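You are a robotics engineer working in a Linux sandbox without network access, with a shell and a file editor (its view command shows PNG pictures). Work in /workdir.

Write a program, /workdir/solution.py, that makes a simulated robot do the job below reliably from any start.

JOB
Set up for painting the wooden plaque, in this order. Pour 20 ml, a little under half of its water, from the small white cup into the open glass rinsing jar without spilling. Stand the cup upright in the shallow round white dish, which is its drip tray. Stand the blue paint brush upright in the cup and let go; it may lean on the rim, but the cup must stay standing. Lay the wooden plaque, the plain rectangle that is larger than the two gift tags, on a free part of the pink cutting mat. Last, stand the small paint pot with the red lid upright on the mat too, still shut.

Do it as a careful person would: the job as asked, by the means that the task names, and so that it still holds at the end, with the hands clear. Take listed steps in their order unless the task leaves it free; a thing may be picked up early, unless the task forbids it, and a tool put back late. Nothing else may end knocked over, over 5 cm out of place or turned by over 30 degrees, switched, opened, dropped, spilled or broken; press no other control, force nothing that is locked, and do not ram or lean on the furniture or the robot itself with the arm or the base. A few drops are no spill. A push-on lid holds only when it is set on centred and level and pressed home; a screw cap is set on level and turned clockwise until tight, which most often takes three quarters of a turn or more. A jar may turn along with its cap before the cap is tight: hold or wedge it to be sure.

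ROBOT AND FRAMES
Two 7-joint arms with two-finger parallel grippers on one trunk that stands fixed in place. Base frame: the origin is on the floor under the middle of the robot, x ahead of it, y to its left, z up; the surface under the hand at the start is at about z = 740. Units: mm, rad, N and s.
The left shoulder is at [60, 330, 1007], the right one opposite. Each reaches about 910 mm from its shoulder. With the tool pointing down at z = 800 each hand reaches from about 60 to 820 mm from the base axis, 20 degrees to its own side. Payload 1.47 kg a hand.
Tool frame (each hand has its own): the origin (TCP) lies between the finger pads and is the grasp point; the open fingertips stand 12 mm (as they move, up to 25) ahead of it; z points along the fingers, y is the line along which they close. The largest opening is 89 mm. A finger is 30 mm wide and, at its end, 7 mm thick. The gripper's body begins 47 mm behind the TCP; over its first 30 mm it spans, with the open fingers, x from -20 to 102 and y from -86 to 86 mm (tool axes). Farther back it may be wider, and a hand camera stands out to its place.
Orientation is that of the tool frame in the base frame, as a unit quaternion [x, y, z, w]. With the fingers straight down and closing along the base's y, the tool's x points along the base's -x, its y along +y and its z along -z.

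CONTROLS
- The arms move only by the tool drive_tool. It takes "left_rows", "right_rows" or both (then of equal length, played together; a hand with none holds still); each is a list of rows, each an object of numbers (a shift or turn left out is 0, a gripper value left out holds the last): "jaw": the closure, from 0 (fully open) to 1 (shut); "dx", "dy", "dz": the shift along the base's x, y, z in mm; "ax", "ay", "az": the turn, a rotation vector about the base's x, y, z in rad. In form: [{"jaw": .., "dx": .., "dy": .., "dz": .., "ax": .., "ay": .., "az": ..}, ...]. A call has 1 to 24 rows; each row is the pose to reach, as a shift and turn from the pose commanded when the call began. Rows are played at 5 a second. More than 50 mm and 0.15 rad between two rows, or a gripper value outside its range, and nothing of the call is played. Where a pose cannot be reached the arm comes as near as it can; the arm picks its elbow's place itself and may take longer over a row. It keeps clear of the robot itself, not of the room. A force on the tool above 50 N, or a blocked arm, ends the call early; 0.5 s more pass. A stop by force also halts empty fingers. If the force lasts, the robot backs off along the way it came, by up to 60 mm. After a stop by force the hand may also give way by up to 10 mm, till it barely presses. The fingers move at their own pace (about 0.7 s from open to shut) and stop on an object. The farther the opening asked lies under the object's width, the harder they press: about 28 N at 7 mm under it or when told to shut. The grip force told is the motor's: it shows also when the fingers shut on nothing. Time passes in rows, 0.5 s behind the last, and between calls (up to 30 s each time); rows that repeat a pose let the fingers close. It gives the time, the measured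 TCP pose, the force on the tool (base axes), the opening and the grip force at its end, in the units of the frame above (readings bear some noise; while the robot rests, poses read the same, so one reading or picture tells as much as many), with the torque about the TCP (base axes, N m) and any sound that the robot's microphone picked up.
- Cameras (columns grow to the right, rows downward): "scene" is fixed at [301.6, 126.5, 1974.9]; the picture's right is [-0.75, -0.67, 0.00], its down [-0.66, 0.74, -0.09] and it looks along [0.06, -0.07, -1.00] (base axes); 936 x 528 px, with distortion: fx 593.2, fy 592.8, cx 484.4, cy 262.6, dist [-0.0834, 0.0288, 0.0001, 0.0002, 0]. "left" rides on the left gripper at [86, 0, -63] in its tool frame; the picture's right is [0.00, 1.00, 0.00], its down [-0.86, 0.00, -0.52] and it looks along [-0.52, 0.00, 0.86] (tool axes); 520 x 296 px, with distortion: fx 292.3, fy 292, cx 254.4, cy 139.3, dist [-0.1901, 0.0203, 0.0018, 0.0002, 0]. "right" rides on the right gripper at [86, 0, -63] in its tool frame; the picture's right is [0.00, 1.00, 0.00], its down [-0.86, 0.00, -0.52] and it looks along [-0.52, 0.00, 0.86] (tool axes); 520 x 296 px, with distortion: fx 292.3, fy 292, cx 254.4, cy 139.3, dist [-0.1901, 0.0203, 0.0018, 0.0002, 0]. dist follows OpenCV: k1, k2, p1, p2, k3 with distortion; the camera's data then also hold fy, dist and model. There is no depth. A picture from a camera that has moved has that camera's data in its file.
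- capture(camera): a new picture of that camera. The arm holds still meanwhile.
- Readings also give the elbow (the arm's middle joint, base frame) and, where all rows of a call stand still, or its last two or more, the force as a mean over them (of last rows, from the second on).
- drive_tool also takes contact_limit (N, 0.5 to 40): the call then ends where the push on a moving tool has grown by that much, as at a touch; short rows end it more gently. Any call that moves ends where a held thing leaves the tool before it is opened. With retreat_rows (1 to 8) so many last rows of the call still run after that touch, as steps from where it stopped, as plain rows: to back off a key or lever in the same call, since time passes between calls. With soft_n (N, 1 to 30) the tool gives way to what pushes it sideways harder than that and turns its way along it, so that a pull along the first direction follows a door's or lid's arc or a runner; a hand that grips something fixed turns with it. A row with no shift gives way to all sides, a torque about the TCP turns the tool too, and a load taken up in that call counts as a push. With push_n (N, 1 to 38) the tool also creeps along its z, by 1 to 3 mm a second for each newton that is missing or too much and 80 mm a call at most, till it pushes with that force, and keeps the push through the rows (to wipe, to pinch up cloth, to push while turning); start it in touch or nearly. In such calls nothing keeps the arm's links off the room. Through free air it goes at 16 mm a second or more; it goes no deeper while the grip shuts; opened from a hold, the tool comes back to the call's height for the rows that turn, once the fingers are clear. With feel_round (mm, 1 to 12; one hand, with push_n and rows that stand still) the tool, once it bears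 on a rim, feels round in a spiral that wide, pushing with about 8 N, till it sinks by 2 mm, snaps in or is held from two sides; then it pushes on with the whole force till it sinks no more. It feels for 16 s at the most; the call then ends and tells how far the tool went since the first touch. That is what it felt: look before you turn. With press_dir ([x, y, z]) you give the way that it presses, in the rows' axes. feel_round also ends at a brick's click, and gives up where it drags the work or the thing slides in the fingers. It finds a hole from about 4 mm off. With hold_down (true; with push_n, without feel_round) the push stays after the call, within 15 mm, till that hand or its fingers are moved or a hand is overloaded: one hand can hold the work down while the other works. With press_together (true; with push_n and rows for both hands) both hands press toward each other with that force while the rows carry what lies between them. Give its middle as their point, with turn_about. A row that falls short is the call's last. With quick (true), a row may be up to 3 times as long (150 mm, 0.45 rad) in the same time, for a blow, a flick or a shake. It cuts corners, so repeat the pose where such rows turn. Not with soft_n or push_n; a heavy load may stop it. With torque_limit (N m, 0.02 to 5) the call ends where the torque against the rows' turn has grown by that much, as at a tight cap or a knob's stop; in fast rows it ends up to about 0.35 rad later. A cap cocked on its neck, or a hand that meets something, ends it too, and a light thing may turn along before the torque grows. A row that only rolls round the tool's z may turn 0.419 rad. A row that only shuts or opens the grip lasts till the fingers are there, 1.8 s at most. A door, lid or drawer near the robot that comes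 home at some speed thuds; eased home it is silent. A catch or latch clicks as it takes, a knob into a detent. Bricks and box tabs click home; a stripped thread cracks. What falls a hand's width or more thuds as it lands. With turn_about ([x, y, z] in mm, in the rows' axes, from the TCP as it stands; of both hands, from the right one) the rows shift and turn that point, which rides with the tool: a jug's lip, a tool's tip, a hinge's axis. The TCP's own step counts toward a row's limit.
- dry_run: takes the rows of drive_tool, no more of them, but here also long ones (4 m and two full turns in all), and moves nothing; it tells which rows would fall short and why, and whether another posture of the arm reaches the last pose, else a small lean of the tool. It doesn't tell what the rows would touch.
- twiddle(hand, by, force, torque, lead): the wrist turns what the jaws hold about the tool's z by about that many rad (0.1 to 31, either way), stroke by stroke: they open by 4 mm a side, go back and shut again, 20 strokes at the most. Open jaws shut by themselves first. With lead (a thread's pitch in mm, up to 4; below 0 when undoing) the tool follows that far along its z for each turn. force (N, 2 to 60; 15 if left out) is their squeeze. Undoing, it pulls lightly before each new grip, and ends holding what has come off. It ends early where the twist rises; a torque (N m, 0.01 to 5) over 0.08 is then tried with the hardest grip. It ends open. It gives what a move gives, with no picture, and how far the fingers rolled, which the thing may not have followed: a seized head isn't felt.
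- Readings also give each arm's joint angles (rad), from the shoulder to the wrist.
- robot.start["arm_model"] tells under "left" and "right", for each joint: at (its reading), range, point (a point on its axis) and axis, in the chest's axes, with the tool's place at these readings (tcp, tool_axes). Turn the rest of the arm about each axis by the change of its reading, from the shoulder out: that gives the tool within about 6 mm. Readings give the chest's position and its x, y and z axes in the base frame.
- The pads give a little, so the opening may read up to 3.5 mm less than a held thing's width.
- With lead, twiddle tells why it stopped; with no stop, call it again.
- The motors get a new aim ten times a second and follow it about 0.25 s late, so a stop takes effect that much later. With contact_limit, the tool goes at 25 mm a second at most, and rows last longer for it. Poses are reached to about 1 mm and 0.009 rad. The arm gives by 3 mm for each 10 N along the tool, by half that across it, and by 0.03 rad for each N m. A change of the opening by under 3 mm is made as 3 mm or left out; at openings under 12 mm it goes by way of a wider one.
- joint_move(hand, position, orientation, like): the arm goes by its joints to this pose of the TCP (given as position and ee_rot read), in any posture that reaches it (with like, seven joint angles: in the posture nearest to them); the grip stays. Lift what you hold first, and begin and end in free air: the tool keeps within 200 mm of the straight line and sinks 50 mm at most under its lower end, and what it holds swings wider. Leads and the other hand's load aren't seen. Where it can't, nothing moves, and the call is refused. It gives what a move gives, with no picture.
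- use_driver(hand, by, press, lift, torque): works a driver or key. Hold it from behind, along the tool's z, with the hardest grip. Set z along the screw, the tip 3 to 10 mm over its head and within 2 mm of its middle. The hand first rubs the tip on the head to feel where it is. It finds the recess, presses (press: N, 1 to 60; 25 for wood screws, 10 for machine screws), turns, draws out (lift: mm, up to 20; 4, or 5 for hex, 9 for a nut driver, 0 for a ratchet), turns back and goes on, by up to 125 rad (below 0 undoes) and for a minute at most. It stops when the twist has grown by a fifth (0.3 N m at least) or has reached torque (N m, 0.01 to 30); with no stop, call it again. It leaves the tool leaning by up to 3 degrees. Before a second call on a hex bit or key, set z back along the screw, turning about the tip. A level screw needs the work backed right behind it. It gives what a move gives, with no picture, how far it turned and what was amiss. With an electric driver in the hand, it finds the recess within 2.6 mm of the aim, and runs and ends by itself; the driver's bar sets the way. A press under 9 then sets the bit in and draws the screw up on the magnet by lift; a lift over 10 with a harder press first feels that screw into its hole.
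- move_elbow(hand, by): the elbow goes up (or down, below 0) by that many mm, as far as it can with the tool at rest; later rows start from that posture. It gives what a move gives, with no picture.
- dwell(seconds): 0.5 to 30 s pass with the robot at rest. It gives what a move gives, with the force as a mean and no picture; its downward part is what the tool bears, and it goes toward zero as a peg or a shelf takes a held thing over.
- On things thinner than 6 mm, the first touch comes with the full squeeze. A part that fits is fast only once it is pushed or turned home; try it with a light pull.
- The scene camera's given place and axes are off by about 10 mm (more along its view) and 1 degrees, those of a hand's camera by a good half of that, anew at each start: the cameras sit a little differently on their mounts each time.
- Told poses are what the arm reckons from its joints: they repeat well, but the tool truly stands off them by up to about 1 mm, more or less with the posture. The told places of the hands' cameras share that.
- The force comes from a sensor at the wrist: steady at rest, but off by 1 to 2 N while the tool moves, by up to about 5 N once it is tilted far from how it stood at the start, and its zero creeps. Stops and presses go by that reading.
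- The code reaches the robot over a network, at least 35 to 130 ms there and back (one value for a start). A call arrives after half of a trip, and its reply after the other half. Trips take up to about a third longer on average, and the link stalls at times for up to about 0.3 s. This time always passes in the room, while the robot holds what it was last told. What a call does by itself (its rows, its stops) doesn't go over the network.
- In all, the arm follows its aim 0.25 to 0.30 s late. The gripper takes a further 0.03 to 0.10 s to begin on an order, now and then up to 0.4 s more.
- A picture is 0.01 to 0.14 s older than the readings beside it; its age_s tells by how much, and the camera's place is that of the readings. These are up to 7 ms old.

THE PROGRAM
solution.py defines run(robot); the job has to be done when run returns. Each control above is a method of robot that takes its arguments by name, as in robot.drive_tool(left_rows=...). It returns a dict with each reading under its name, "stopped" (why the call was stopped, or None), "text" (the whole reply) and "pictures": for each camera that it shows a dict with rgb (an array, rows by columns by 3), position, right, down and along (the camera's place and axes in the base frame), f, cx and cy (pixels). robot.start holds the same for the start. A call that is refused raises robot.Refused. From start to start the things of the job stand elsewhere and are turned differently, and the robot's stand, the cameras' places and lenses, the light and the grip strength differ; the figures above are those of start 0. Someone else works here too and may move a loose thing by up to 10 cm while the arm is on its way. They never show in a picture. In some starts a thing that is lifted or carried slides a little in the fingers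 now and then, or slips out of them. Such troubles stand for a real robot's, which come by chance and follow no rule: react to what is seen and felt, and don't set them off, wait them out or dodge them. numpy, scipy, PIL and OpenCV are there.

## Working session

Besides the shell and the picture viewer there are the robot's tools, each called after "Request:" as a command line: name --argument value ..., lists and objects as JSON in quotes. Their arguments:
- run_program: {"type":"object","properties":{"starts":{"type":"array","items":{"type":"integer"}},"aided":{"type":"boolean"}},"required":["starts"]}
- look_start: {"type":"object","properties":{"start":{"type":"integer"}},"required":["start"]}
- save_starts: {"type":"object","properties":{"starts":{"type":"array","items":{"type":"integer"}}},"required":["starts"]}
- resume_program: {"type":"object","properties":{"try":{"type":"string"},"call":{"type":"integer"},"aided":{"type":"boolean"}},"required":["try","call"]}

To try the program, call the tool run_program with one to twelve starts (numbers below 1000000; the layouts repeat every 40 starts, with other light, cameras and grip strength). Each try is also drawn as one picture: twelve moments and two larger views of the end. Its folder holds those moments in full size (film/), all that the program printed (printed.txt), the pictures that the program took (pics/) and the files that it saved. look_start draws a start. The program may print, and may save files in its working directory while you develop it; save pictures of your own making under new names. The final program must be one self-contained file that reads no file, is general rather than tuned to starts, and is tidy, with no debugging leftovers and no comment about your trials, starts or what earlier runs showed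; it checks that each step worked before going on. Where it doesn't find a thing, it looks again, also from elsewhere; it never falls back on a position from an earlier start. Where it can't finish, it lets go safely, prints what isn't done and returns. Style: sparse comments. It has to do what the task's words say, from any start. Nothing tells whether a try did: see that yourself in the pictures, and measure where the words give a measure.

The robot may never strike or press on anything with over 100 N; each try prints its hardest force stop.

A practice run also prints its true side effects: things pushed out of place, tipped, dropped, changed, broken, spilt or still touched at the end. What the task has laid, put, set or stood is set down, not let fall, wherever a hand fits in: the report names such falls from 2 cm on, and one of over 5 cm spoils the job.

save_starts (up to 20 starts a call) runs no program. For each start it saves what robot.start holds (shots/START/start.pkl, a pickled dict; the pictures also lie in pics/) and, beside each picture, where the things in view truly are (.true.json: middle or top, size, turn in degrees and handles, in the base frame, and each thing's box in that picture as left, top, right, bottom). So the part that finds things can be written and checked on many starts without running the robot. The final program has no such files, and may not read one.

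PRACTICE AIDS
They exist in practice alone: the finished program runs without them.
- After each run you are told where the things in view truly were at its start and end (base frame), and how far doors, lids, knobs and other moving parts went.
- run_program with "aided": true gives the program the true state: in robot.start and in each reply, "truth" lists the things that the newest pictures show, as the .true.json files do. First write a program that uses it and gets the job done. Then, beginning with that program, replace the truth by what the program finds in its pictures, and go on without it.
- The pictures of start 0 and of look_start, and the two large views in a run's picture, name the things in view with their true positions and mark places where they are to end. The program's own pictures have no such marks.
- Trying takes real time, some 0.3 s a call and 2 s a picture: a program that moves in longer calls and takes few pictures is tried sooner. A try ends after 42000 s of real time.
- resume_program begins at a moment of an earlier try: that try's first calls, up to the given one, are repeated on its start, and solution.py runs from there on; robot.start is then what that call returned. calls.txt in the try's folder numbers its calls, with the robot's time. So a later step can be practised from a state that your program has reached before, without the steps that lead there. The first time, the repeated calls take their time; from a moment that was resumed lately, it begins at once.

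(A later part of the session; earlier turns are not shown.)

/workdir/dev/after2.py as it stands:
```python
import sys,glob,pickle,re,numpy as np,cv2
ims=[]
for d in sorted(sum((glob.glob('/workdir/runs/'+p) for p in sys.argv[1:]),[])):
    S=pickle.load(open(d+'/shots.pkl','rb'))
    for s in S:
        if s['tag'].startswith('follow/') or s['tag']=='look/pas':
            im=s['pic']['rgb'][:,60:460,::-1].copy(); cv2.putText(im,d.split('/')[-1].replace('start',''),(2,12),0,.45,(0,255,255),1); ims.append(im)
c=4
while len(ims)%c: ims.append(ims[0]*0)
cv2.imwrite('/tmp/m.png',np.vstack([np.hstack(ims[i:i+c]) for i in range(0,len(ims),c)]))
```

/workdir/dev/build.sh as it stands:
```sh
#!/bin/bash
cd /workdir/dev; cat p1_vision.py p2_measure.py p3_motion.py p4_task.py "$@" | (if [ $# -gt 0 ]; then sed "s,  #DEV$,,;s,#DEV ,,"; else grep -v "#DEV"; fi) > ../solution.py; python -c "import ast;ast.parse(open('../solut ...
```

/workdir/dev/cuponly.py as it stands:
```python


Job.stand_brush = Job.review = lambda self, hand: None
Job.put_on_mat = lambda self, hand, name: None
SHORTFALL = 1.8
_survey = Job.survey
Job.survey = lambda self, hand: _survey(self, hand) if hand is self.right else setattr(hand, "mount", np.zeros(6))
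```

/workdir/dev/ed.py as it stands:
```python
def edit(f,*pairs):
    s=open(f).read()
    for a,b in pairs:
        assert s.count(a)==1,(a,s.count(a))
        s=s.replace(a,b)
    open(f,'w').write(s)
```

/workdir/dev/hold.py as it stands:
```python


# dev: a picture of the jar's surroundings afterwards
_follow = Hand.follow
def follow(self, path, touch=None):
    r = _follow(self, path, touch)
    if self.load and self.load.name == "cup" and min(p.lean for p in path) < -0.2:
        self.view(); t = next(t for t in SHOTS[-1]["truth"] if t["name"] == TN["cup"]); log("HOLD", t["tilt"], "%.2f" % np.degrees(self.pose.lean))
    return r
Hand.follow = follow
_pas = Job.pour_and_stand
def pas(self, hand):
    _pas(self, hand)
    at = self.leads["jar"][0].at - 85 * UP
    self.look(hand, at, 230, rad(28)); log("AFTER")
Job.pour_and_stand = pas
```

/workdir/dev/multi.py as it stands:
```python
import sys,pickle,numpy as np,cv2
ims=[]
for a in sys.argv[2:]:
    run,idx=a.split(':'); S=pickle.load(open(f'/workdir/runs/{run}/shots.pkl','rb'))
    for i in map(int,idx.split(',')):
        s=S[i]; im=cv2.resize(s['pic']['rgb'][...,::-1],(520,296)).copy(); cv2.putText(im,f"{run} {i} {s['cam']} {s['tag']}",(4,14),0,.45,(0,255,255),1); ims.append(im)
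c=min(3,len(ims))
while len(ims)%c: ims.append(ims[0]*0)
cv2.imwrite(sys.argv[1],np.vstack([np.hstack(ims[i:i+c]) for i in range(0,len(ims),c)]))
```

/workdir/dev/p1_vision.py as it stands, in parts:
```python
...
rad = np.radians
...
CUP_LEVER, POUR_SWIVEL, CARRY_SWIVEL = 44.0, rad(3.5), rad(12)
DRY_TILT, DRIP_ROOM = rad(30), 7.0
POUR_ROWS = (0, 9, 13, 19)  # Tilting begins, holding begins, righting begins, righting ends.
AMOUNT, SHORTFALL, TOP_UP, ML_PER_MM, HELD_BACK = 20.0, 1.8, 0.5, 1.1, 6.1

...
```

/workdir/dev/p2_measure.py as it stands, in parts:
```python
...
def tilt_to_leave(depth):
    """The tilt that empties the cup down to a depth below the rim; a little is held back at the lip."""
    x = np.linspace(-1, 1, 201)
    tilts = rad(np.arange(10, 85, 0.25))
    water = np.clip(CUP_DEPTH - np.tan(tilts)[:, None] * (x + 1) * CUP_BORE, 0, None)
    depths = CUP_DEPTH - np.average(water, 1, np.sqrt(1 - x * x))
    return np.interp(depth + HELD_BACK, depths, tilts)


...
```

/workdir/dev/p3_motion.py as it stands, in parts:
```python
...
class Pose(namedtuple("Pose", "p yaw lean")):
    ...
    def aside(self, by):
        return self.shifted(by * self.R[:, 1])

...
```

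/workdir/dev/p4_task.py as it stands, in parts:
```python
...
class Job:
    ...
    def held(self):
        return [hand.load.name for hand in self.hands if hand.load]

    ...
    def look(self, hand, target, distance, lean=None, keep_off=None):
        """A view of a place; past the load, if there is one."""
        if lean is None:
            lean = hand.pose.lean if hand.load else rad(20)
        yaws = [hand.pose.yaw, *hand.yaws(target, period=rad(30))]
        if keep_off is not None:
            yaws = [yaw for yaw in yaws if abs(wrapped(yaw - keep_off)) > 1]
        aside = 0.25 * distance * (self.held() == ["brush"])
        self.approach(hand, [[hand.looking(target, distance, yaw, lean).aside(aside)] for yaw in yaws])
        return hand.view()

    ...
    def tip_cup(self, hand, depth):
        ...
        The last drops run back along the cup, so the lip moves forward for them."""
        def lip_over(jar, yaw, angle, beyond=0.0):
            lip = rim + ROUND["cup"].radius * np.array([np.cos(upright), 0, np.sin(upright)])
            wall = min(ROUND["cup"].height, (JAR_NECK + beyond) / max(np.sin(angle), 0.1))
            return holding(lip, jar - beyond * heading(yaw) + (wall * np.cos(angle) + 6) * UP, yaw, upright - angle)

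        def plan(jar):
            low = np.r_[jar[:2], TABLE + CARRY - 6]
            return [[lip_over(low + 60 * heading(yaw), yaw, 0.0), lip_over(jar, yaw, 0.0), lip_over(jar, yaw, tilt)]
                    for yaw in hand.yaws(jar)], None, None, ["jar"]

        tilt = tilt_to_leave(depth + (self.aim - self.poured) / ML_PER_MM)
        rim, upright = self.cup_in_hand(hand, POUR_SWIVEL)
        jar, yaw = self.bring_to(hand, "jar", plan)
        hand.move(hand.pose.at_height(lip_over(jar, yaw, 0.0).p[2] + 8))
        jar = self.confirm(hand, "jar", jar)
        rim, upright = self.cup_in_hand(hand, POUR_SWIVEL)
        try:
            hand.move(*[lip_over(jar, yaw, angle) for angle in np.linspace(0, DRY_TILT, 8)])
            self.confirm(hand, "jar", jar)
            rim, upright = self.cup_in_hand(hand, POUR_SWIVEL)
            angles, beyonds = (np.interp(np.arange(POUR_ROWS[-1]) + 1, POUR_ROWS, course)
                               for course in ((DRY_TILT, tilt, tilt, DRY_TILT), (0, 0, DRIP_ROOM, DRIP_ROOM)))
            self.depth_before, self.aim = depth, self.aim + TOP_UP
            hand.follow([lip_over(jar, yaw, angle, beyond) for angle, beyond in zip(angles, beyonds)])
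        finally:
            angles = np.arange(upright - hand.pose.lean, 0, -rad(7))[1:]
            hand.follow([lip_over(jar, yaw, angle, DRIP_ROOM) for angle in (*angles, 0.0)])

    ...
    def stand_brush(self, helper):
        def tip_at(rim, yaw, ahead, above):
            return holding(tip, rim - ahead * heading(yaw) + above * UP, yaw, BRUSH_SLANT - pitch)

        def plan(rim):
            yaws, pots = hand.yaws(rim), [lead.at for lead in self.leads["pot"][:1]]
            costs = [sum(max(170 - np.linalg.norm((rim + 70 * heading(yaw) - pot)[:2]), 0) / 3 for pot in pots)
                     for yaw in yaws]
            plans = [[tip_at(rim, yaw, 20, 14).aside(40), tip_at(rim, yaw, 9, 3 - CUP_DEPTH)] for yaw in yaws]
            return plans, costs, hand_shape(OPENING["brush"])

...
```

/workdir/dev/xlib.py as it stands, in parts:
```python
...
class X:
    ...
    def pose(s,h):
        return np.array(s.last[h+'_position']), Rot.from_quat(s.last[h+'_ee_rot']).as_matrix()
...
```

View /tmp/m.png

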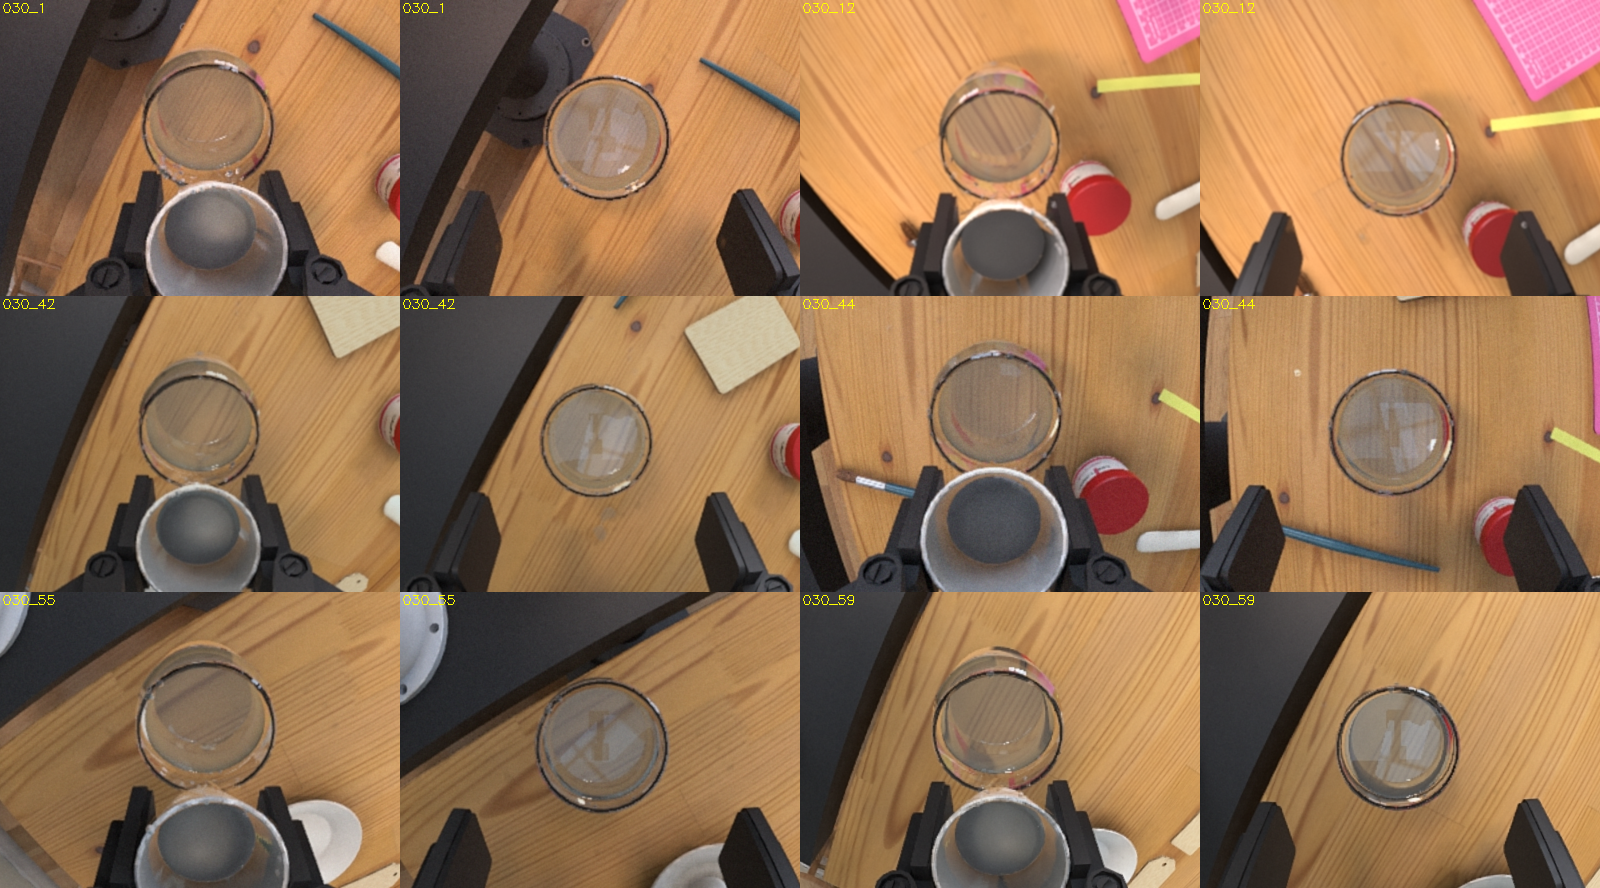

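```bash
cd /workdir/runs; grep -v "note(\|dry no" 030_start55/log.txt | grep -B8 -A6 -m1 "!!" | cut -c1-170; echo; grep -v "note(\|dry no" 026_start44/log.txt | sed -n '/> stand_brush/,/> put_on_mat/p' | cut -c1-200 | sed 's/ j \[[^]]*\]//' | head -120
```

```text
  65.7   pic 13 right
  65.7   fit_held_rim = [[199.6 -13.6 800.4] 0.55]
  65.7  cup_in_hand( R 0.06) = [[ 17.1   1.8 -14.1] 0.70]
  67.2  drive R 4  [201.4 -18.4 820.7] w 39.5 l39.84 j [ 0.6 -0.1  0.2  2.7  1.   0.8 -2.4] 
  67.2  > tip_cup( R 16.25)
  67.2   tilt_to_leave = 1.19
  67.2    pic 14 right cup of clean water@[202. -19. 770.] tilt0 yaw98.0 rel[-33.1  -0.   38.4]
  67.2    fit_held_rim = [[202.6 -17.7 799.8] 0.53]
  67.2   !! cup_in_hand( R 0.06) Snag('the cup shifted in the fingers')
  67.2  !! tip_cup( R 16.25) Snag('the cup shifted in the fingers')
  67.2 !! pour_and_stand( R) Snag('the cup shifted in the fingers')
  67.2 > recover( R)
  68.4  dwell R 0  [201.5 -18.4 820.8] w 39.5 l39.84 j [ 0.6 -0.1  0.2  2.7  1.   0.8 -2.4] 6s
  69.4   drive R 1  [201.5 -17.5 822.7] w 39.5 l39.84 j [ 0.6 -0.1  0.2  2.7  1.   0.9 -2.4] 
  69.4  approach = [<[202 -18 824] y-45 l40>]

 128.2 > stand_brush( R)
 130.0   drive R 4  [ 404.5 -425.6 1014.9] w 88.9 l9.89 
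 130.0  approach = [<[ 406 -425 1015] y-75 l10>]
 132.0  joint R 0  [ 400.  -270.6 1047. ] w 88.9 l0.04 
 132.0  > locate( R brush)
 134.7    drive R 10  [322.5 -29.8 882.1] w 88.9 l20.10 
 134.7   approach = [<[322 -30 881] y-75 l20>]
 134.7   pic 31 right
 134.7  < locate = S([320.3 -15.7 744.5] a166 s0.98)
 134.7  > take( R brush S([320.3 -15.7 744.5] a166 s0.98))
 139.1    drive R 10  [323.1 -15.8 837.9] w 88.9 l30.03 
 139.1   approach = [<[324 -17 839] y-14 l30> <[324 -17 769] y-14 l30>]
 139.1   pic 32 right
 140.8   drive R 1  [323.1 -15.8 838.2] w 33.9 l30.02 
 141.6   drive R 1  [325.1 -16.7 838.3] w 33.9 l30.02 
 144.7   drive R 7 4 [324.2 -16.1 776.7] w 33.9 l29.94 
 146.3   drive R 6 3 [325.2 -15.3 768.8] w 33.9 l30.03 F [1.0, 0.6, 1.9] stopped in row 5 (right hand): the force on the tool changed by as much as was asked; th
 147.1   drive R 1  [324.  -16.3 770.1] w 33.9 l30.02 
 148.3   drive R 1  [324.1 -16.2 770.2] w 9.4 l30.02 
 148.3  < take = [320.5 -15.3 744.5]
 149.4  drive R 3  [324.5 -16.3 800.5] w 9.4 l30.03 
 149.4   pic 33 right paint brush@[321. -15. 775.] tilt1 yaw166.0 rel[-9.5  0.4 23.9]
 149.4  brush_in_hand( R [-9.   0.  24.5] [ 0.9 -0.   0.5]) = [70.5  0.  70.4]
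 153.4   drive R 18  [ 412.8 -321.7  921.6] w 0.0 l-31.76 F [-1.2, -0.8, -0.3] stopped in row 17 (right hand): the held thing left the tool; the commanded pose i
 153.4  !! approach Slipped('the brush slipped out of the fingers')
 153.4 !! stand_brush( R) Slipped('the brush slipped out of the fingers')
 153.4 > recover( L)
 154.5  dwell R 0  [ 412.8 -321.8  921.6] w 0.0 l-31.86 
 154.5 > recover( R)
 155.6  dwell R 0  [ 412.8 -321.7  921.6] w 0.0 l-31.86 
 157.0  drive R 1  [ 412.8 -321.7  921.6] w 88.9 l-31.86 
 158.4   drive R 3  [ 412.3 -321.8 1015.1] w 88.9 l-31.76 
 158.4  approach = [<[ 413 -322 1015] y-54 l-32>]
 160.8  joint R 0  [ 289.5 -579.6 1057.3] w 88.9 l-0.12 
 160.8 > stand_brush( R)
 163.4  joint R 0  [ 400.1 -270.7 1047.6] w 88.9 l0.09 
 163.4  > locate( R brush)
 166.2    drive R 7  [ 429.4 -351.7  880.8] w 88.9 l19.70 
 166.2   approach = [<[ 430 -352  881] y-75 l20>]
 166.2   pic 34 right paint brush@[ 469. -377.  745.] tilt50 yaw128.0
 168.5    drive R 2  [ 473.5 -392.4  881. ] w 88.9 l20.63 
 168.5   approach = [<[ 474 -391  881] y-75 l20>]
 168.5   pic 35 right
 168.5  < locate = S([ 469.3 -376.7  744.5] a128 s0.77)
 168.5  > take( R brush S([ 469.3 -376.7  744.5] a128 s0.77))
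 171.0    drive R 3  [ 480.1 -392.9  839.2] w 88.9 l30.02 
 171.0   approach = [<[ 481 -392  839] y-66 l30> <[ 481 -392  769] y-66 l30>]
 171.0   pic 36 right
 172.3   drive R 1  [ 480.1 -392.8  839.5] w 33.6 l29.93 
 173.1   drive R 1  [ 481.6 -390.7  839.5] w 33.6 l29.93 
 176.2   drive R 7 4 [ 483.1 -391.7  777.9] w 33.2 l29.75 
 177.9   drive R 7 3 [ 481.  -391.8  768.8] w 33.6 l29.82 F [0.8, 1.6, 1.5] stopped in row 6 (right hand): the force on the tool changed by as much as was asked;
 178.8   drive R 1  [ 481.3 -391.9  770.4] w 33.6 l30.24 
 179.8   drive R 1  [ 480.9 -391.8  770.1] w 8.4 l30.24 7s
 179.8  < take = [ 473.3 -374.8  744.5]
 181.0  drive R 3  [ 480.5 -391.6  800.2] w 8.4 l30.08 
 181.0   pic 37 right cup of clean water@[ 396. -401.  778.] tilt0 yaw-103.0 rel[ 11.3 -81.   32.2] bead dish@[ 391. -404.  752.] tilt0 yaw98.0 rel[ -2.4 -86.8  54.3] paint brush@[ 473. -373.  775.] t
 181.0  brush_in_hand( R [-9.  -0.  24.4] [ 0.9 -0.   0.5]) = [84.9 -0.  79.2]
 184.9   drive R 16  [ 435.  -383.4  937.4] w 8.4 l-41.52 7s
 184.9  approach = [<[ 435 -383  938] y-75 l-42> <[ 400 -404  870] y-75 l-42>]
 184.9   pic 38 right paint brush@[ 440. -400.  910.] tilt74 yaw100.0 rel[ 5.2  0.6 32. ]
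 184.9  !! confirm( R cup [ 399.1 -402.   808. ]) Moved('the cup is not where it was seen')
 184.9  > locate( R cup)
 186.9    drive R 6  [ 424.6 -276.9  886. ] w 8.4 l-41.73 
 186.9   approach = [<[ 426 -277  886] y-75 l-42>]
 186.9   pic 39 right paint brush@[ 430. -294.  858.] tilt75 yaw101.0 rel[ 5.3  0.8 32.8]
 189.3    drive R 7  [ 424.5 -140.   927.7] w 8.4 l-41.58 
 189.3   approach = [<[ 425 -139  927] y-75 l-42>]
 189.3   pic 40 right paint brush@[ 429. -157.  900.] tilt75 yaw101.0 rel[ 5.2 -0.  32.4]
 189.3  !! locate( R cup) Snag('the right hand does not find the cup')
 189.3 !! stand_brush( R) Snag('the right hand does not find the cup')
 189.3 > recover( R)
 190.9  dwell R 0  [ 424.3 -140.1  927.6] w 8.4 l-41.58 
 194.6   drive R 15  [ 480.4 -391.8  815.4] w 8.4 l30.25 5s
 194.6  approach = [<[ 481 -392  815] y-66 l30>]
 197.5  drive R 11 3 [ 481.1 -391.3  770. ] w 8.4 l30.19 F [0.5, 1.6, 0.6] stopped in row 11 (right hand): the force on the tool changed by as much as was asked;
 198.4  drive R 1  [ 481.1 -391.3  770. ] w 29.0 l30.29 
 199.8  drive R 4  [ 481.3 -391.7  829.8] w 29.0 l30.19 
 201.0  drive R 1  [ 481.5 -391.7  829.8] w 88.9 l30.19 
 202.7   drive R 5  [ 481.  -391.2 1015.2] w 88.9 l30.15 
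 202.7  approach = [<[ 482 -392 1015] y-66 l30>]
 204.2  joint R 0  [ 289.8 -580.4 1057.4] w 88.9 l0.12 
 204.2 > recover( L)
 205.2  dwell R 0  [ 290.1 -580.3 1057.5] w 88.9 l0.00 
 205.2 > stand_brush( R)
 207.9  joint R 0  [ 399.5 -270.9 1046.5] w 88.9 l0.09 
 207.9  > locate( R cup)
 210.7    drive R 7  [ 403.9 -415.3  945.4] w 88.9 l19.80 
 210.7   approach = [<[ 403 -416  945] y-75 l20>]
 210.7   pic 41 right paint brush@[ 473. -371.  745.] tilt45 yaw113.0
 210.7  < locate = S([ 396.5 -400.4  808. ] a0 s1.00)
 210.7  > locate( R brush)
 213.5    drive R 5  [ 472.3 -386.8  881.4] w 88.9 l20.54 
 213.5   approach = [<[ 474 -386  881] y-90 l20>]
 213.5   pic 42 right
 213.5  < locate = S([ 473.  -371.7  744.5] a113 s0.77)
 213.5  > take( R brush S([ 473.  -371.7  744.5] a113 s0.77))
 216.0    drive R 5  [ 474.6 -375.8  839.4] w 88.9 l29.95 
 216.0   approach = [<[ 475 -376  839] y-67 l30> <[ 475 -376  769] y-67 l30>]
 216.0   pic 43 right
 216.0   > locate( R brush)
 218.1     drive R 3  [ 477.5 -385.   880.3] w 88.9 l20.18 
 218.1    approach = [<[ 479 -385  881] y-67 l20>]
 218.1    pic 44 right
 218.1   < locate = S([ 473.4 -371.7  744.5] a113 s0.76)
 220.5    drive R 3  [ 474.3 -376.6  839.5] w 88.9 l29.90 
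 220.5   approach = [<[ 475 -376  839] y-67 l30> <[ 475 -376  769] y-67 l30>]
 220.5   pic 45 right
 221.8   drive R 1  [ 474.3 -376.5  838.6] w 33.9 l29.90 
 222.6   drive R 1  [ 475.3 -375.3  838.4] w 33.9 l29.90 
 225.6   drive R 7 4 [ 475.2 -375.4  777.2] w 33.9 l29.90 
 227.2   drive R 6 3 [ 474.3 -375.4  768.7] w 33.9 l30.22 F [0.3, 1.1, 1.0] stopped in row 5 (right hand): the force on the tool changed by as much as was asked;
 228.0   drive R 1  [ 475.4 -376.   770.4] w 33.9 l29.90 
 229.1   drive R 1  [ 474.5 -375.5  770.1] w 9.4 l30.42 
 229.1  < take = [ 473.  -371.9  744.5]
 230.5  drive R 3  [ 475.  -375.5  800.2] w 9.4 l30.22 
 230.5   pic 46 right paint brush@[ 473. -371.  775.] tilt44 yaw114.0 rel[-8.4 -0.1 24.3]
 230.5  brush_in_hand( R [-9.   0.  24.4] [0.9 0.  0.5]) = [70.4  0.  71. ]
 234.4   drive R 16  [ 431.1 -377.1  922.2] w 9.4 l-41.43 6s
 234.4  approach = [<[ 432 -376  922] y-75 l-42> <[ 396 -397  854] y-75 l-42>]
```

```bash
cd /workdir/dev; python multi.py /tmp/m.png 026_start44:36,37,38,39,47,48; grep -v "note(\|dry no" ../runs/026_start42/log.txt | grep -B14 -A3 -m1 "!!" | cut -c1-190 | sed 's/ j \[[^]]*\]//'
```

```text
  92.1   fit_held_rim = [[ 374.8 -344.4  800.8] 0.78]
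  92.1  cup_in_hand( R 0.06) = [[ 17.2   1.4 -14.2] 0.70]
  93.8  drive R 4  [ 374.2 -349.5  808.2] w 39.1 l39.98 
  93.8  tilt_to_leave = 1.12
  93.8  > tip_cup( R 1.12)
  93.8    pic 19 right cup of clean water@[ 373. -348.  799.] tilt0 yaw160.0 rel[-4.6 -0.8  8.2]
  93.8    fit_held_rim = [[ 374.2 -345.1  830.1] 0.78]
  93.8   cup_in_hand( R 0.06) = [[ 17.2   1.6 -14.2] 0.70]
  98.5    drive R 19  [279.3 -80.5 879.9] w 38.9 l39.92 30s
  98.5   approach = [<[279 -81 879] y-60 l40> <[254 -38 869] y-60 l40> <[257 -44 869] y-60 l-24>]
  98.5    pic 20 right cup of clean water@[279. -80. 869.] tilt6 yaw172.0 rel[-6.5 -0.   8.7]
  98.5   confirm( R jar [248.  -25.3 825. ]) = [247.3 -24.9 825. ]
  98.5    pic 21 right
  98.5    fit_held_rim = [[280.8 -80.9 898.4] 0.68]
  98.5   !! cup_in_hand( R 0.06) Snag('the cup shifted in the fingers')
  98.5  !! tip_cup( R 1.12) Snag('the cup shifted in the fingers')
  98.5 !! pour_and_stand( R) Snag('the cup shifted in the fingers')
  98.5 > recover( R)
```

View /tmp/m.png

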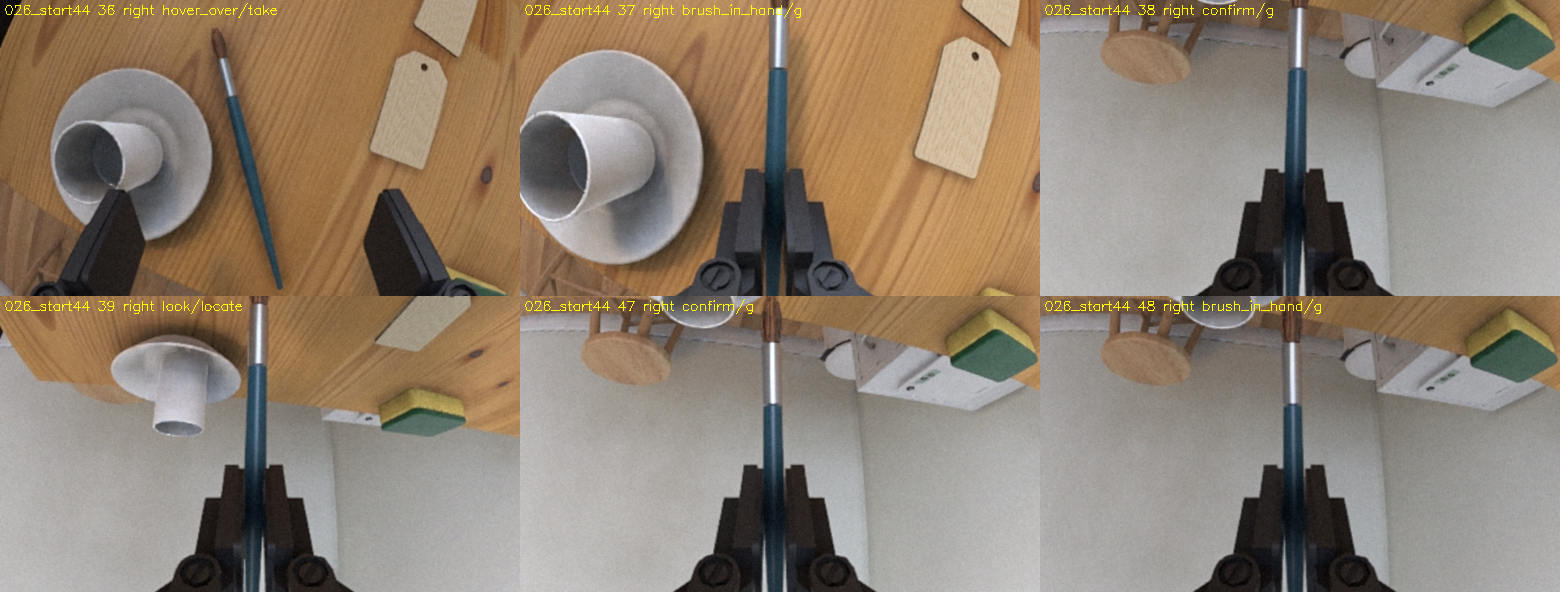

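```bash
cd /workdir/dev; grep -v "note(\|dry no" ../runs/026_start42/log.txt | grep -B7 -A1 -m1 "!! brush_in" | cut -c1-190 | sed 's/ j \[[^]]*\]//'; python - <<'E'
from ed import edit
edit('p4_task.py',
('lean = hand.pose.lean if hand.load else rad(20)','lean = hand.pose.lean if self.held() == ["cup"] else rad(20)'),
('tip_at(rim, yaw, 20, 14).aside(40)','tip_at(rim, yaw, 55, 14).aside(40)'),
('def lip_over(jar, yaw, angle, beyond=0.0):','def lip_over(jar, yaw, angle, beyond=POUR_AIM):'),
('(0, 0, DRIP_ROOM, DRIP_ROOM)','(POUR_AIM, POUR_AIM, DRIP_AIM, DRIP_AIM)'),
('angle, DRIP_ROOM) for','angle, DRIP_AIM) for'),
('''            angles, beyonds = (np.interp(np.arange(POUR_ROWS[-1]) + 1, POUR_ROWS, course)
                               for course in ((DRY_TILT, tilt, tilt, DRY_TILT), (POUR_AIM, POUR_AIM, DRIP_AIM, DRIP_AIM)))
''','''            rows = np.arange(POUR_ROWS[-1]) + 1
            angles = np.interp(rows, POUR_ROWS, (DRY_TILT, tilt, tilt, DRY_TILT))
            beyonds = np.interp(rows, POUR_ROWS[1:3], (POUR_AIM, DRIP_AIM))
'''))
edit('p1_vision.py',
('DRY_TILT, DRIP_ROOM = rad(30), 7.0','DRY_TILT, POUR_AIM, DRIP_AIM = rad(30), 3.0, 10.0'),
('1.1, 6.1','1.1, 6.3'))
E
./build.sh hold.py tail.py
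```

```text
 236.9   drive R 7 4 [218.5 164.9 776.6] w 34.1 l30.19 
 238.5   drive R 6 3 [218.  165.4 770.2] w 34.1 l30.15 F [0.3, 0.1, 0.0] stopped in row 5 (right hand): the force on the tool changed by as much as was
 239.3   drive R 1  [217.7 165.2 771.1] w 34.1 l30.15 
 240.5   drive R 1  [217.7 165.1 771.1] w 4.1 l30.15 
 240.5  < take = [218.1 168.9 744.5]
 241.8  drive R 3  [218.5 164.5 801.4] w 4.1 l30.15 
 241.8   pic 59 right paint brush@[229. 254. 775.] tilt62 yaw84.0 rel[64.7  0.8 68.1]
 241.8  !! brush_in_hand( R [-9.   0.  25.5] [0.9 0.  0.5]) Snag('the brush shifted in the fingers')
 241.8 !! stand_brush( R) Snag('the brush shifted in the fingers')
```

```bash
cd /workdir/dev; cat > short.py <<'E'


_ttl = tilt_to_leave
_N = [0]
def tilt_to_leave(depth):
    _N[0] += 1
    return _ttl(depth - 3.0 * (_N[0] == 1))
E
./build.sh short.py hold.py tail.py
```

```text
(no output)
```

Request:
run_program --starts '[44,7,53,49]' --aided true

```text
start 44: the program ran to its end; ended at 364 s after 298 calls; force stops 0; side effects: none; picture: runs/031_start44/film.png
truly, at the start (base frame, mm): cup of clean water middle [275.0, -166.0, 770.0], turned -89.0 degrees; rinsing jar middle [371.0, 79.0, 782.0], turned 19.0 degrees; bead dish middle [398.0, -403.0, 752.0], turned 97.0 degrees; paint brush middle [320.0, -15.0, 745.0], turned 166.0 degrees; water cup top [275.0, -166.0, 744.0], turned -89.0 degrees; wooden plaque middle [416.0, 222.0, 743.0], turned 13.0 degrees; pink cutting mat top [700.0, 300.0, 742.0], turned -90.0 degrees; paint pot middle [460.0, 0.0, 760.0], turned -90.0 degrees; paint pot lid middle [460.0, 0.0, 776.0], turned -90.0 degrees; paper strip middle [600.0, 36.0, 740.0], its own corners [[502.0, 72.0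, 740.0], [695.0, -10.0, 740.0], [699.0, -1.0, 740.0], [506.0, 81.0, 740.0]], 100% lying open; wooden gift tag middle [565.0, -200.0, 741.0], turned -96.0 degrees
truly, at the end (base frame, mm): cup of clean water middle [399.0, -403.0, 778.0], turned -131.0 degrees; rinsing jar middle [371.0, 79.0, 782.0], turned 19.0 degrees; bead dish middle [398.0, -403.0, 752.0], turned 97.0 degrees; paint brush middle [412.0, -424.0, 836.0], turned 120.0 degrees; water cup top [399.0, -403.0, 752.0], turned -131.0 degrees; wooden plaque middle [618.0, 139.0, 745.0], turned 180.0 degrees; pink cutting mat top [700.0, 300.0, 742.0], turned -90.0 degrees; paint pot middle [586.0, 416.0, 762.0], turned -90.0 degrees; paint pot lid middle [586.0, 416.0, 778.0], turned -90.0 degrees
truly, parts that move: punch drawer slides from 0 (shut) to 92 (open) mm: 0 at the start, 0 to 0 on the way, 0 at the end
Setback: the fingertips did not find the table beside the plaque
Done; about 22.2 ml poured.

start 7: the program ran to its end; ended at 356 s after 293 calls; force stops 0; side effects: none; picture: runs/031_start7/film.png
truly, at the start (base frame, mm): cup of clean water middle [443.0, -328.0, 770.0], turned 48.0 degrees; rinsing jar middle [291.0, -105.0, 782.0], turned -13.0 degrees; bead dish middle [479.0, -164.0, 752.0], turned 2.0 degrees; paint brush middle [359.0, 190.0, 745.0], turned 43.0 degrees; water cup top [443.0, -328.0, 744.0], turned 48.0 degrees; wooden plaque middle [425.0, 391.0, 743.0], turned -24.0 degrees; pink cutting mat top [700.0, 300.0, 742.0], turned -90.0 degrees; paint pot middle [460.0, 0.0, 760.0], turned -90.0 degrees; paint pot lid middle [460.0, 0.0, 776.0], turned -90.0 degrees; wooden gift tag middle [565.0, -200.0, 741.0], turned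 -96.0 degrees; paper folding stick middle [585.0, -75.0, 743.0], turned -4.0 degrees
truly, at the end (base frame, mm): cup of clean water middle [478.0, -163.0, 778.0], turned 65.0 degrees; rinsing jar middle [291.0, -105.0, 782.0], turned -13.0 degrees; bead dish middle [479.0, -164.0, 752.0], turned 2.0 degrees; paint brush middle [478.0, -188.0, 835.0], turned 91.0 degrees; water cup top [478.0, -163.0, 752.0], turned 65.0 degrees; wooden plaque middle [620.0, 140.0, 745.0], turned 0.0 degrees; pink cutting mat top [700.0, 300.0, 742.0], turned -90.0 degrees; paint pot middle [587.0, 420.0, 762.0], turned -90.0 degrees; paint pot lid middle [587.0, 420.0, 778.0], turned -90.0 degrees
truly, parts that move: corner rounder button slides from 0 (shut) to 8 (open) mm: -0 at the start, -0 to -0 on the way, -0 at the end; embosser upper die slides from 0 (shut) to 4 (open) mm: -0 at the start, -0 to -0 on the way, -0 at the end; punch drawer slides from 0 (shut) to 92 (open) mm: 0 at the start, 0 to 0 on the way, 0 at the end; circle punch ram slides from 0 (shut) to 4 (open) mm: -0 at the start, -0 to -0 on the way, -0 at the end
Setback: the fingertips did not find the table beside the plaque
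Done; about 22.3 ml poured.

start 53: the program ran to its end; ended at 324 s after 271 calls; force stops 0; side effects: none; picture: runs/031_start53/film.png
truly, at the start (base frame, mm): cup of clean water middle [258.0, -131.0, 770.0], turned 59.0 degrees; rinsing jar middle [318.0, 5.0, 782.0], turned 60.0 degrees; bead dish middle [340.0, -352.0, 752.0], turned -7.0 degrees; paint brush middle [282.0, 214.0, 745.0], turned 2.0 degrees; water cup top [258.0, -131.0, 744.0], turned 59.0 degrees; wooden plaque middle [370.0, 331.0, 743.0], turned -136.0 degrees; pink cutting mat top [650.0, 350.0, 742.0], turned -90.0 degrees; paint pot middle [410.0, 50.0, 760.0], turned -90.0 degrees; paint pot lid middle [410.0, 50.0, 776.0], turned -90.0 degrees; paper strip middle [550.0, 86.0, 740.0], its own corners [[452.0, 122.0, 740.0], [645.0, 40.0, 740.0], [649.0, 49.0, 740.0], [456.0, 131.0, 740.0]], 100% lying open; glue stick cap middle [655.0, -15.0, 816.0], turned -90.0 degrees; paper folding stick middle [535.0, -25.0, 743.0], turned -4.0 degrees; perforated card middle [643.0, 346.0, 744.0], its own corners [[572.0, 449.0, 742.0], [564.0, 249.0, 742.0], [714.0, 243.0, 742.0], [722.0, 443.0, 742.0]], 100% lying open; cutting mat middle [650.0, 350.0, 741.0], turned -90.0 degrees; wooden gift tag middle [515.0, -150.0, 741.0], turned -96.0 degrees; glue stick middle [655.0, -15.0, 778.0], turned -90.0 degrees
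truly, at the end (base frame, mm): cup of clean water middle [340.0, -353.0, 778.0], turned 49.0 degrees; rinsing jar middle [318.0, 5.0, 782.0], turned 60.0 degrees; bead dish middle [340.0, -352.0, 752.0], turned -7.0 degrees; paint brush middle [314.0, -352.0, 835.0], turned -1.0 degrees; water cup top [340.0, -353.0, 752.0], turned 49.0 degrees; wooden plaque middle [566.0, 188.0, 745.0], turned 1.0 degrees; pink cutting mat top [650.0, 350.0, 742.0], turned -90.0 degrees; paint pot middle [664.0, 192.0, 762.0], turned -90.0 degrees
truly, parts that move: corner rounder button slides from 0 (shut) to 8 (open) mm: -0 at the start, -0 to -0 on the way, -0 at the end
Done; about 22.5 ml poured.

start 49: the program ran to its end; ended at 339 s after 278 calls; force stops 0; side effects: none; picture: runs/031_start49/film.png
truly, at the start (base frame, mm): cup of clean water middle [449.0, -352.0, 770.0], turned 177.0 degrees; rinsing jar middle [289.0, 124.0, 782.0], turned 7.0 degrees; bead dish middle [470.0, -200.0, 752.0], turned -90.0 degrees; paint brush middle [339.0, -71.0, 745.0], turned -141.0 degrees; water cup top [449.0, -352.0, 744.0], turned 177.0 degrees; wooden plaque middle [446.0, 158.0, 743.0], turned -99.0 degrees; pink cutting mat top [700.0, 300.0, 742.0], turned -90.0 degrees; paint pot middle [460.0, 0.0, 760.0], turned -90.0 degrees; paint pot lid middle [460.0, 0.0, 776.0], turned -90.0 degrees; wooden gift tag middle [565.0, -200.0, 741.0], turned -96.0 degrees; wooden gift tag middle [560.0, -295.0, 741.0], turned -85.0 degrees; paper strip middle [600.0, 36.0, 740.0], its own corners [[502.0, 72.0, 740.0], [695.0, -10.0, 740.0], [699.0, -1.0, 740.0], [506.0, 81.0, 740.0]], 100% lying open; paper folding stick middle [585.0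, -75.0, 743.0], turned -4.0 degrees; glue stick cap middle [705.0, -65.0, 816.0], turned -90.0 degrees; glue stick middle [705.0, -65.0, 778.0], turned -90.0 degrees; perforated card middle [693.0, 296.0, 744.0], its own corners [[622.0, 399.0, 742.0], [614.0, 199.0, 742.0], [764.0, 193.0, 742.0], [772.0, 393.0, 742.0]], 100% lying open
truly, at the end (base frame, mm): cup of clean water middle [469.0, -200.0, 778.0], turned -176.0 degrees; rinsing jar middle [289.0, 124.0, 782.0], turned 7.0 degrees; bead dish middle [470.0, -200.0, 752.0], turned -90.0 degrees; paint brush middle [492.0, -211.0, 836.0], turned 150.0 degrees; wooden plaque middle [619.0, 140.0, 745.0], turned 0.0 degrees; pink cutting mat top [700.0, 300.0, 742.0], turned -90.0 degrees; paint pot middle [586.0, 401.0, 762.0], turned -90.0 degrees; paint pot lid middle [586.0, 401.0, 778.0], turned -90.0 degrees
truly, parts that move: punch drawer slides from 0 (shut) to 92 (open) mm: 0 at the start, 0 to 0 on the way, 0 at the end
Setback: the cup shifted in the fingers
Setback: the fingers missed the brush
Done; about 20.7 ml poured.
```

```bash
cd /workdir/dev; python after2.py '031*'; for d in ../runs/031*; do echo $d $(grep -h "tilt_to\|< read_level" $d/log.txt | cut -c8-90 | sed 's/S(.*//;s/confirm( R jar.*) =/J/'); sed -n '/> stand_brush/,$p' $d/log.txt | grep "confirm\|!!" | cut -c1-120; done
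```

```text
../runs/031_start44 < read_level = [15.82 tilt_to_leave = 1.13 < read_level = [30.86 tilt_to_leave = 1.19 < read_level = [36.03
 203.8  confirm( R cup [ 399.7 -403.   808. ]) = [ 399.8 -402.3  808. ]
 208.9  confirm( R cup [ 399.8 -402.3  808. ]) = [ 399.4 -401.6  808. ]
 240.1  !! take( L plaque S([415.5 221.3 746. ] a13 s1.00)) Snag('the fingertips did not find the table beside the plaqu
 240.1 !! put_on_mat( L plaque) Snag('the fingertips did not find the table beside the plaque')
../runs/031_start49 < read_level = [16.24 tilt_to_leave = 1.14 < read_level = [16.18 tilt_to_leave = 1.19 < read_level = [34.96
 179.7  !! take( R brush S([338.8 -71.4 744.5] a219 s1.00)) Snag('the fingers missed the brush')
 179.7 !! stand_brush( R) Snag('the fingers missed the brush')
 216.2  confirm( R cup [ 469.7 -199.5  808. ]) = [ 469.1 -198.8  808. ]
 221.3  confirm( R cup [ 469.1 -198.8  808. ]) = [ 468.7 -198.7  808. ]
../runs/031_start53 < read_level = [16.02 tilt_to_leave = 1.14 < read_level = [31.87 tilt_to_leave = 1.19 < read_level = [36.44
 202.2  confirm( R cup [ 340.5 -352.3  808. ]) = [ 339.5 -353.4  808. ]
 207.3  confirm( R cup [ 339.5 -353.4  808. ]) = [ 336.7 -353.9  808. ]
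../runs/031_start7 < read_level = [16.12 tilt_to_leave = 1.14 < read_level = [30.99 tilt_to_leave = 1.19 < read_level = [36.41
 198.7  confirm( R cup [ 478.6 -162.6  808. ]) = [ 478.6 -163.1  808. ]
 203.8  confirm( R cup [ 478.6 -163.1  808. ]) = [ 479.2 -163.7  808. ]
 236.4  !! take( L plaque S([423.9 391.3 746. ] a156 s1.00)) Snag('the fingertips did not find the table beside the plaq
 236.4 !! put_on_mat( L plaque) Snag('the fingertips did not find the table beside the plaque')
```

View /tmp/m.png

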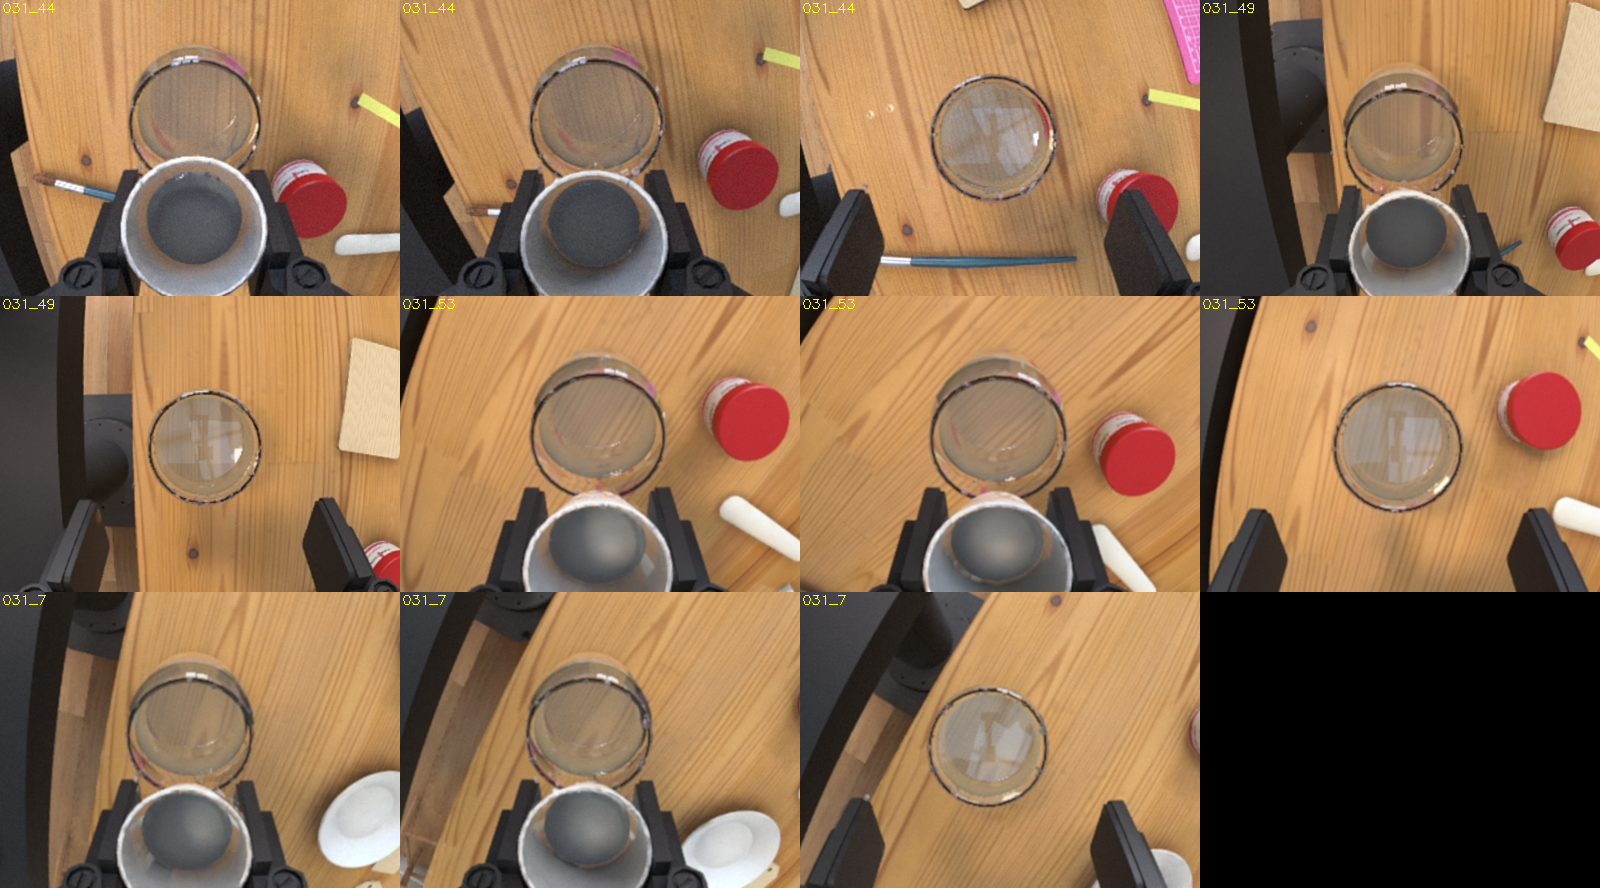

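```bash
cd /workdir/dev; for r in 031_start44 031_start7; do grep -v "note(\|dry no" ../runs/$r/log.txt | grep -B3 -A60 -m1 "!! take" | grep "drive.*F\|plaque@\|!! take" | head -3 | cut -c1-190 | sed 's/ j \[[^]]*\]//'; done; python - <<'E'
from ed import edit
edit('p2_measure.py',
('''def tilt_to_leave(depth):
    """The tilt that empties the cup down to a depth below the rim; a little is held back at the lip."""''',
'''def tilt_to_pour(amount, depth):
    """The tilt that pours an amount from a depth below the rim. Some is held back, and a share runs too late."""'''),
('np.interp(depth + HELD_BACK, depths, tilts)','np.interp(depth + amount / ML_PER_MM / IN_TIME + HELD_BACK, depths, tilts)'))
edit('p4_task.py',
('tilt_to_leave(depth + (self.aim - self.poured) / ML_PER_MM)','tilt_to_pour(self.aim - self.poured, depth)'))
edit('p1_vision.py',
('AMOUNT, SHORTFALL, TOP_UP, ML_PER_MM, HELD_BACK = 20.0, 1.8, 0.5, 1.1, 6.3','AMOUNT, SHORTFALL, TOP_UP, ML_PER_MM = 20.0, 1.8, 0.4, 1.1\nHELD_BACK, IN_TIME = 4.0, 0.89'))
edit('tail.py',('tilt_to_leave','tilt_to_pour'))
E
cat > short.py <<'E'


_ttl = tilt_to_pour
def tilt_to_pour(amount, depth):
    return _ttl(amount - 3.0 * (amount > 15), depth)
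E
./build.sh cuponly.py short.py tail.py
```

```text
 240.1   drive L 6 3 [415.9 221.4 760.4] w 81.9 l-0.05 F [-0.9, 0.5, 2.7] stopped in row 3 (left hand): the force on the tool changed by as much as was
 240.1  !! take( L plaque S([415.5 221.3 746. ] a13 s1.00)) Snag('the fingertips did not find the table beside the plaque')
 254.2   pic 64 left wooden plaque@[370. 187. 743.] tilt0 yaw13.0
 236.4   drive L 6 3 [423.2 391.  760.6] w 82.0 l0.18 F [0.2, 0.1, 1.3] stopped in row 3 (left hand): the force on the tool changed by as much as was a
 236.4  !! take( L plaque S([423.9 391.3 746. ] a156 s1.00)) Snag('the fingertips did not find the table beside the plaque')
 249.5   pic 64 left wooden plaque@[343. 360. 743.] tilt0 yaw-23.0
```

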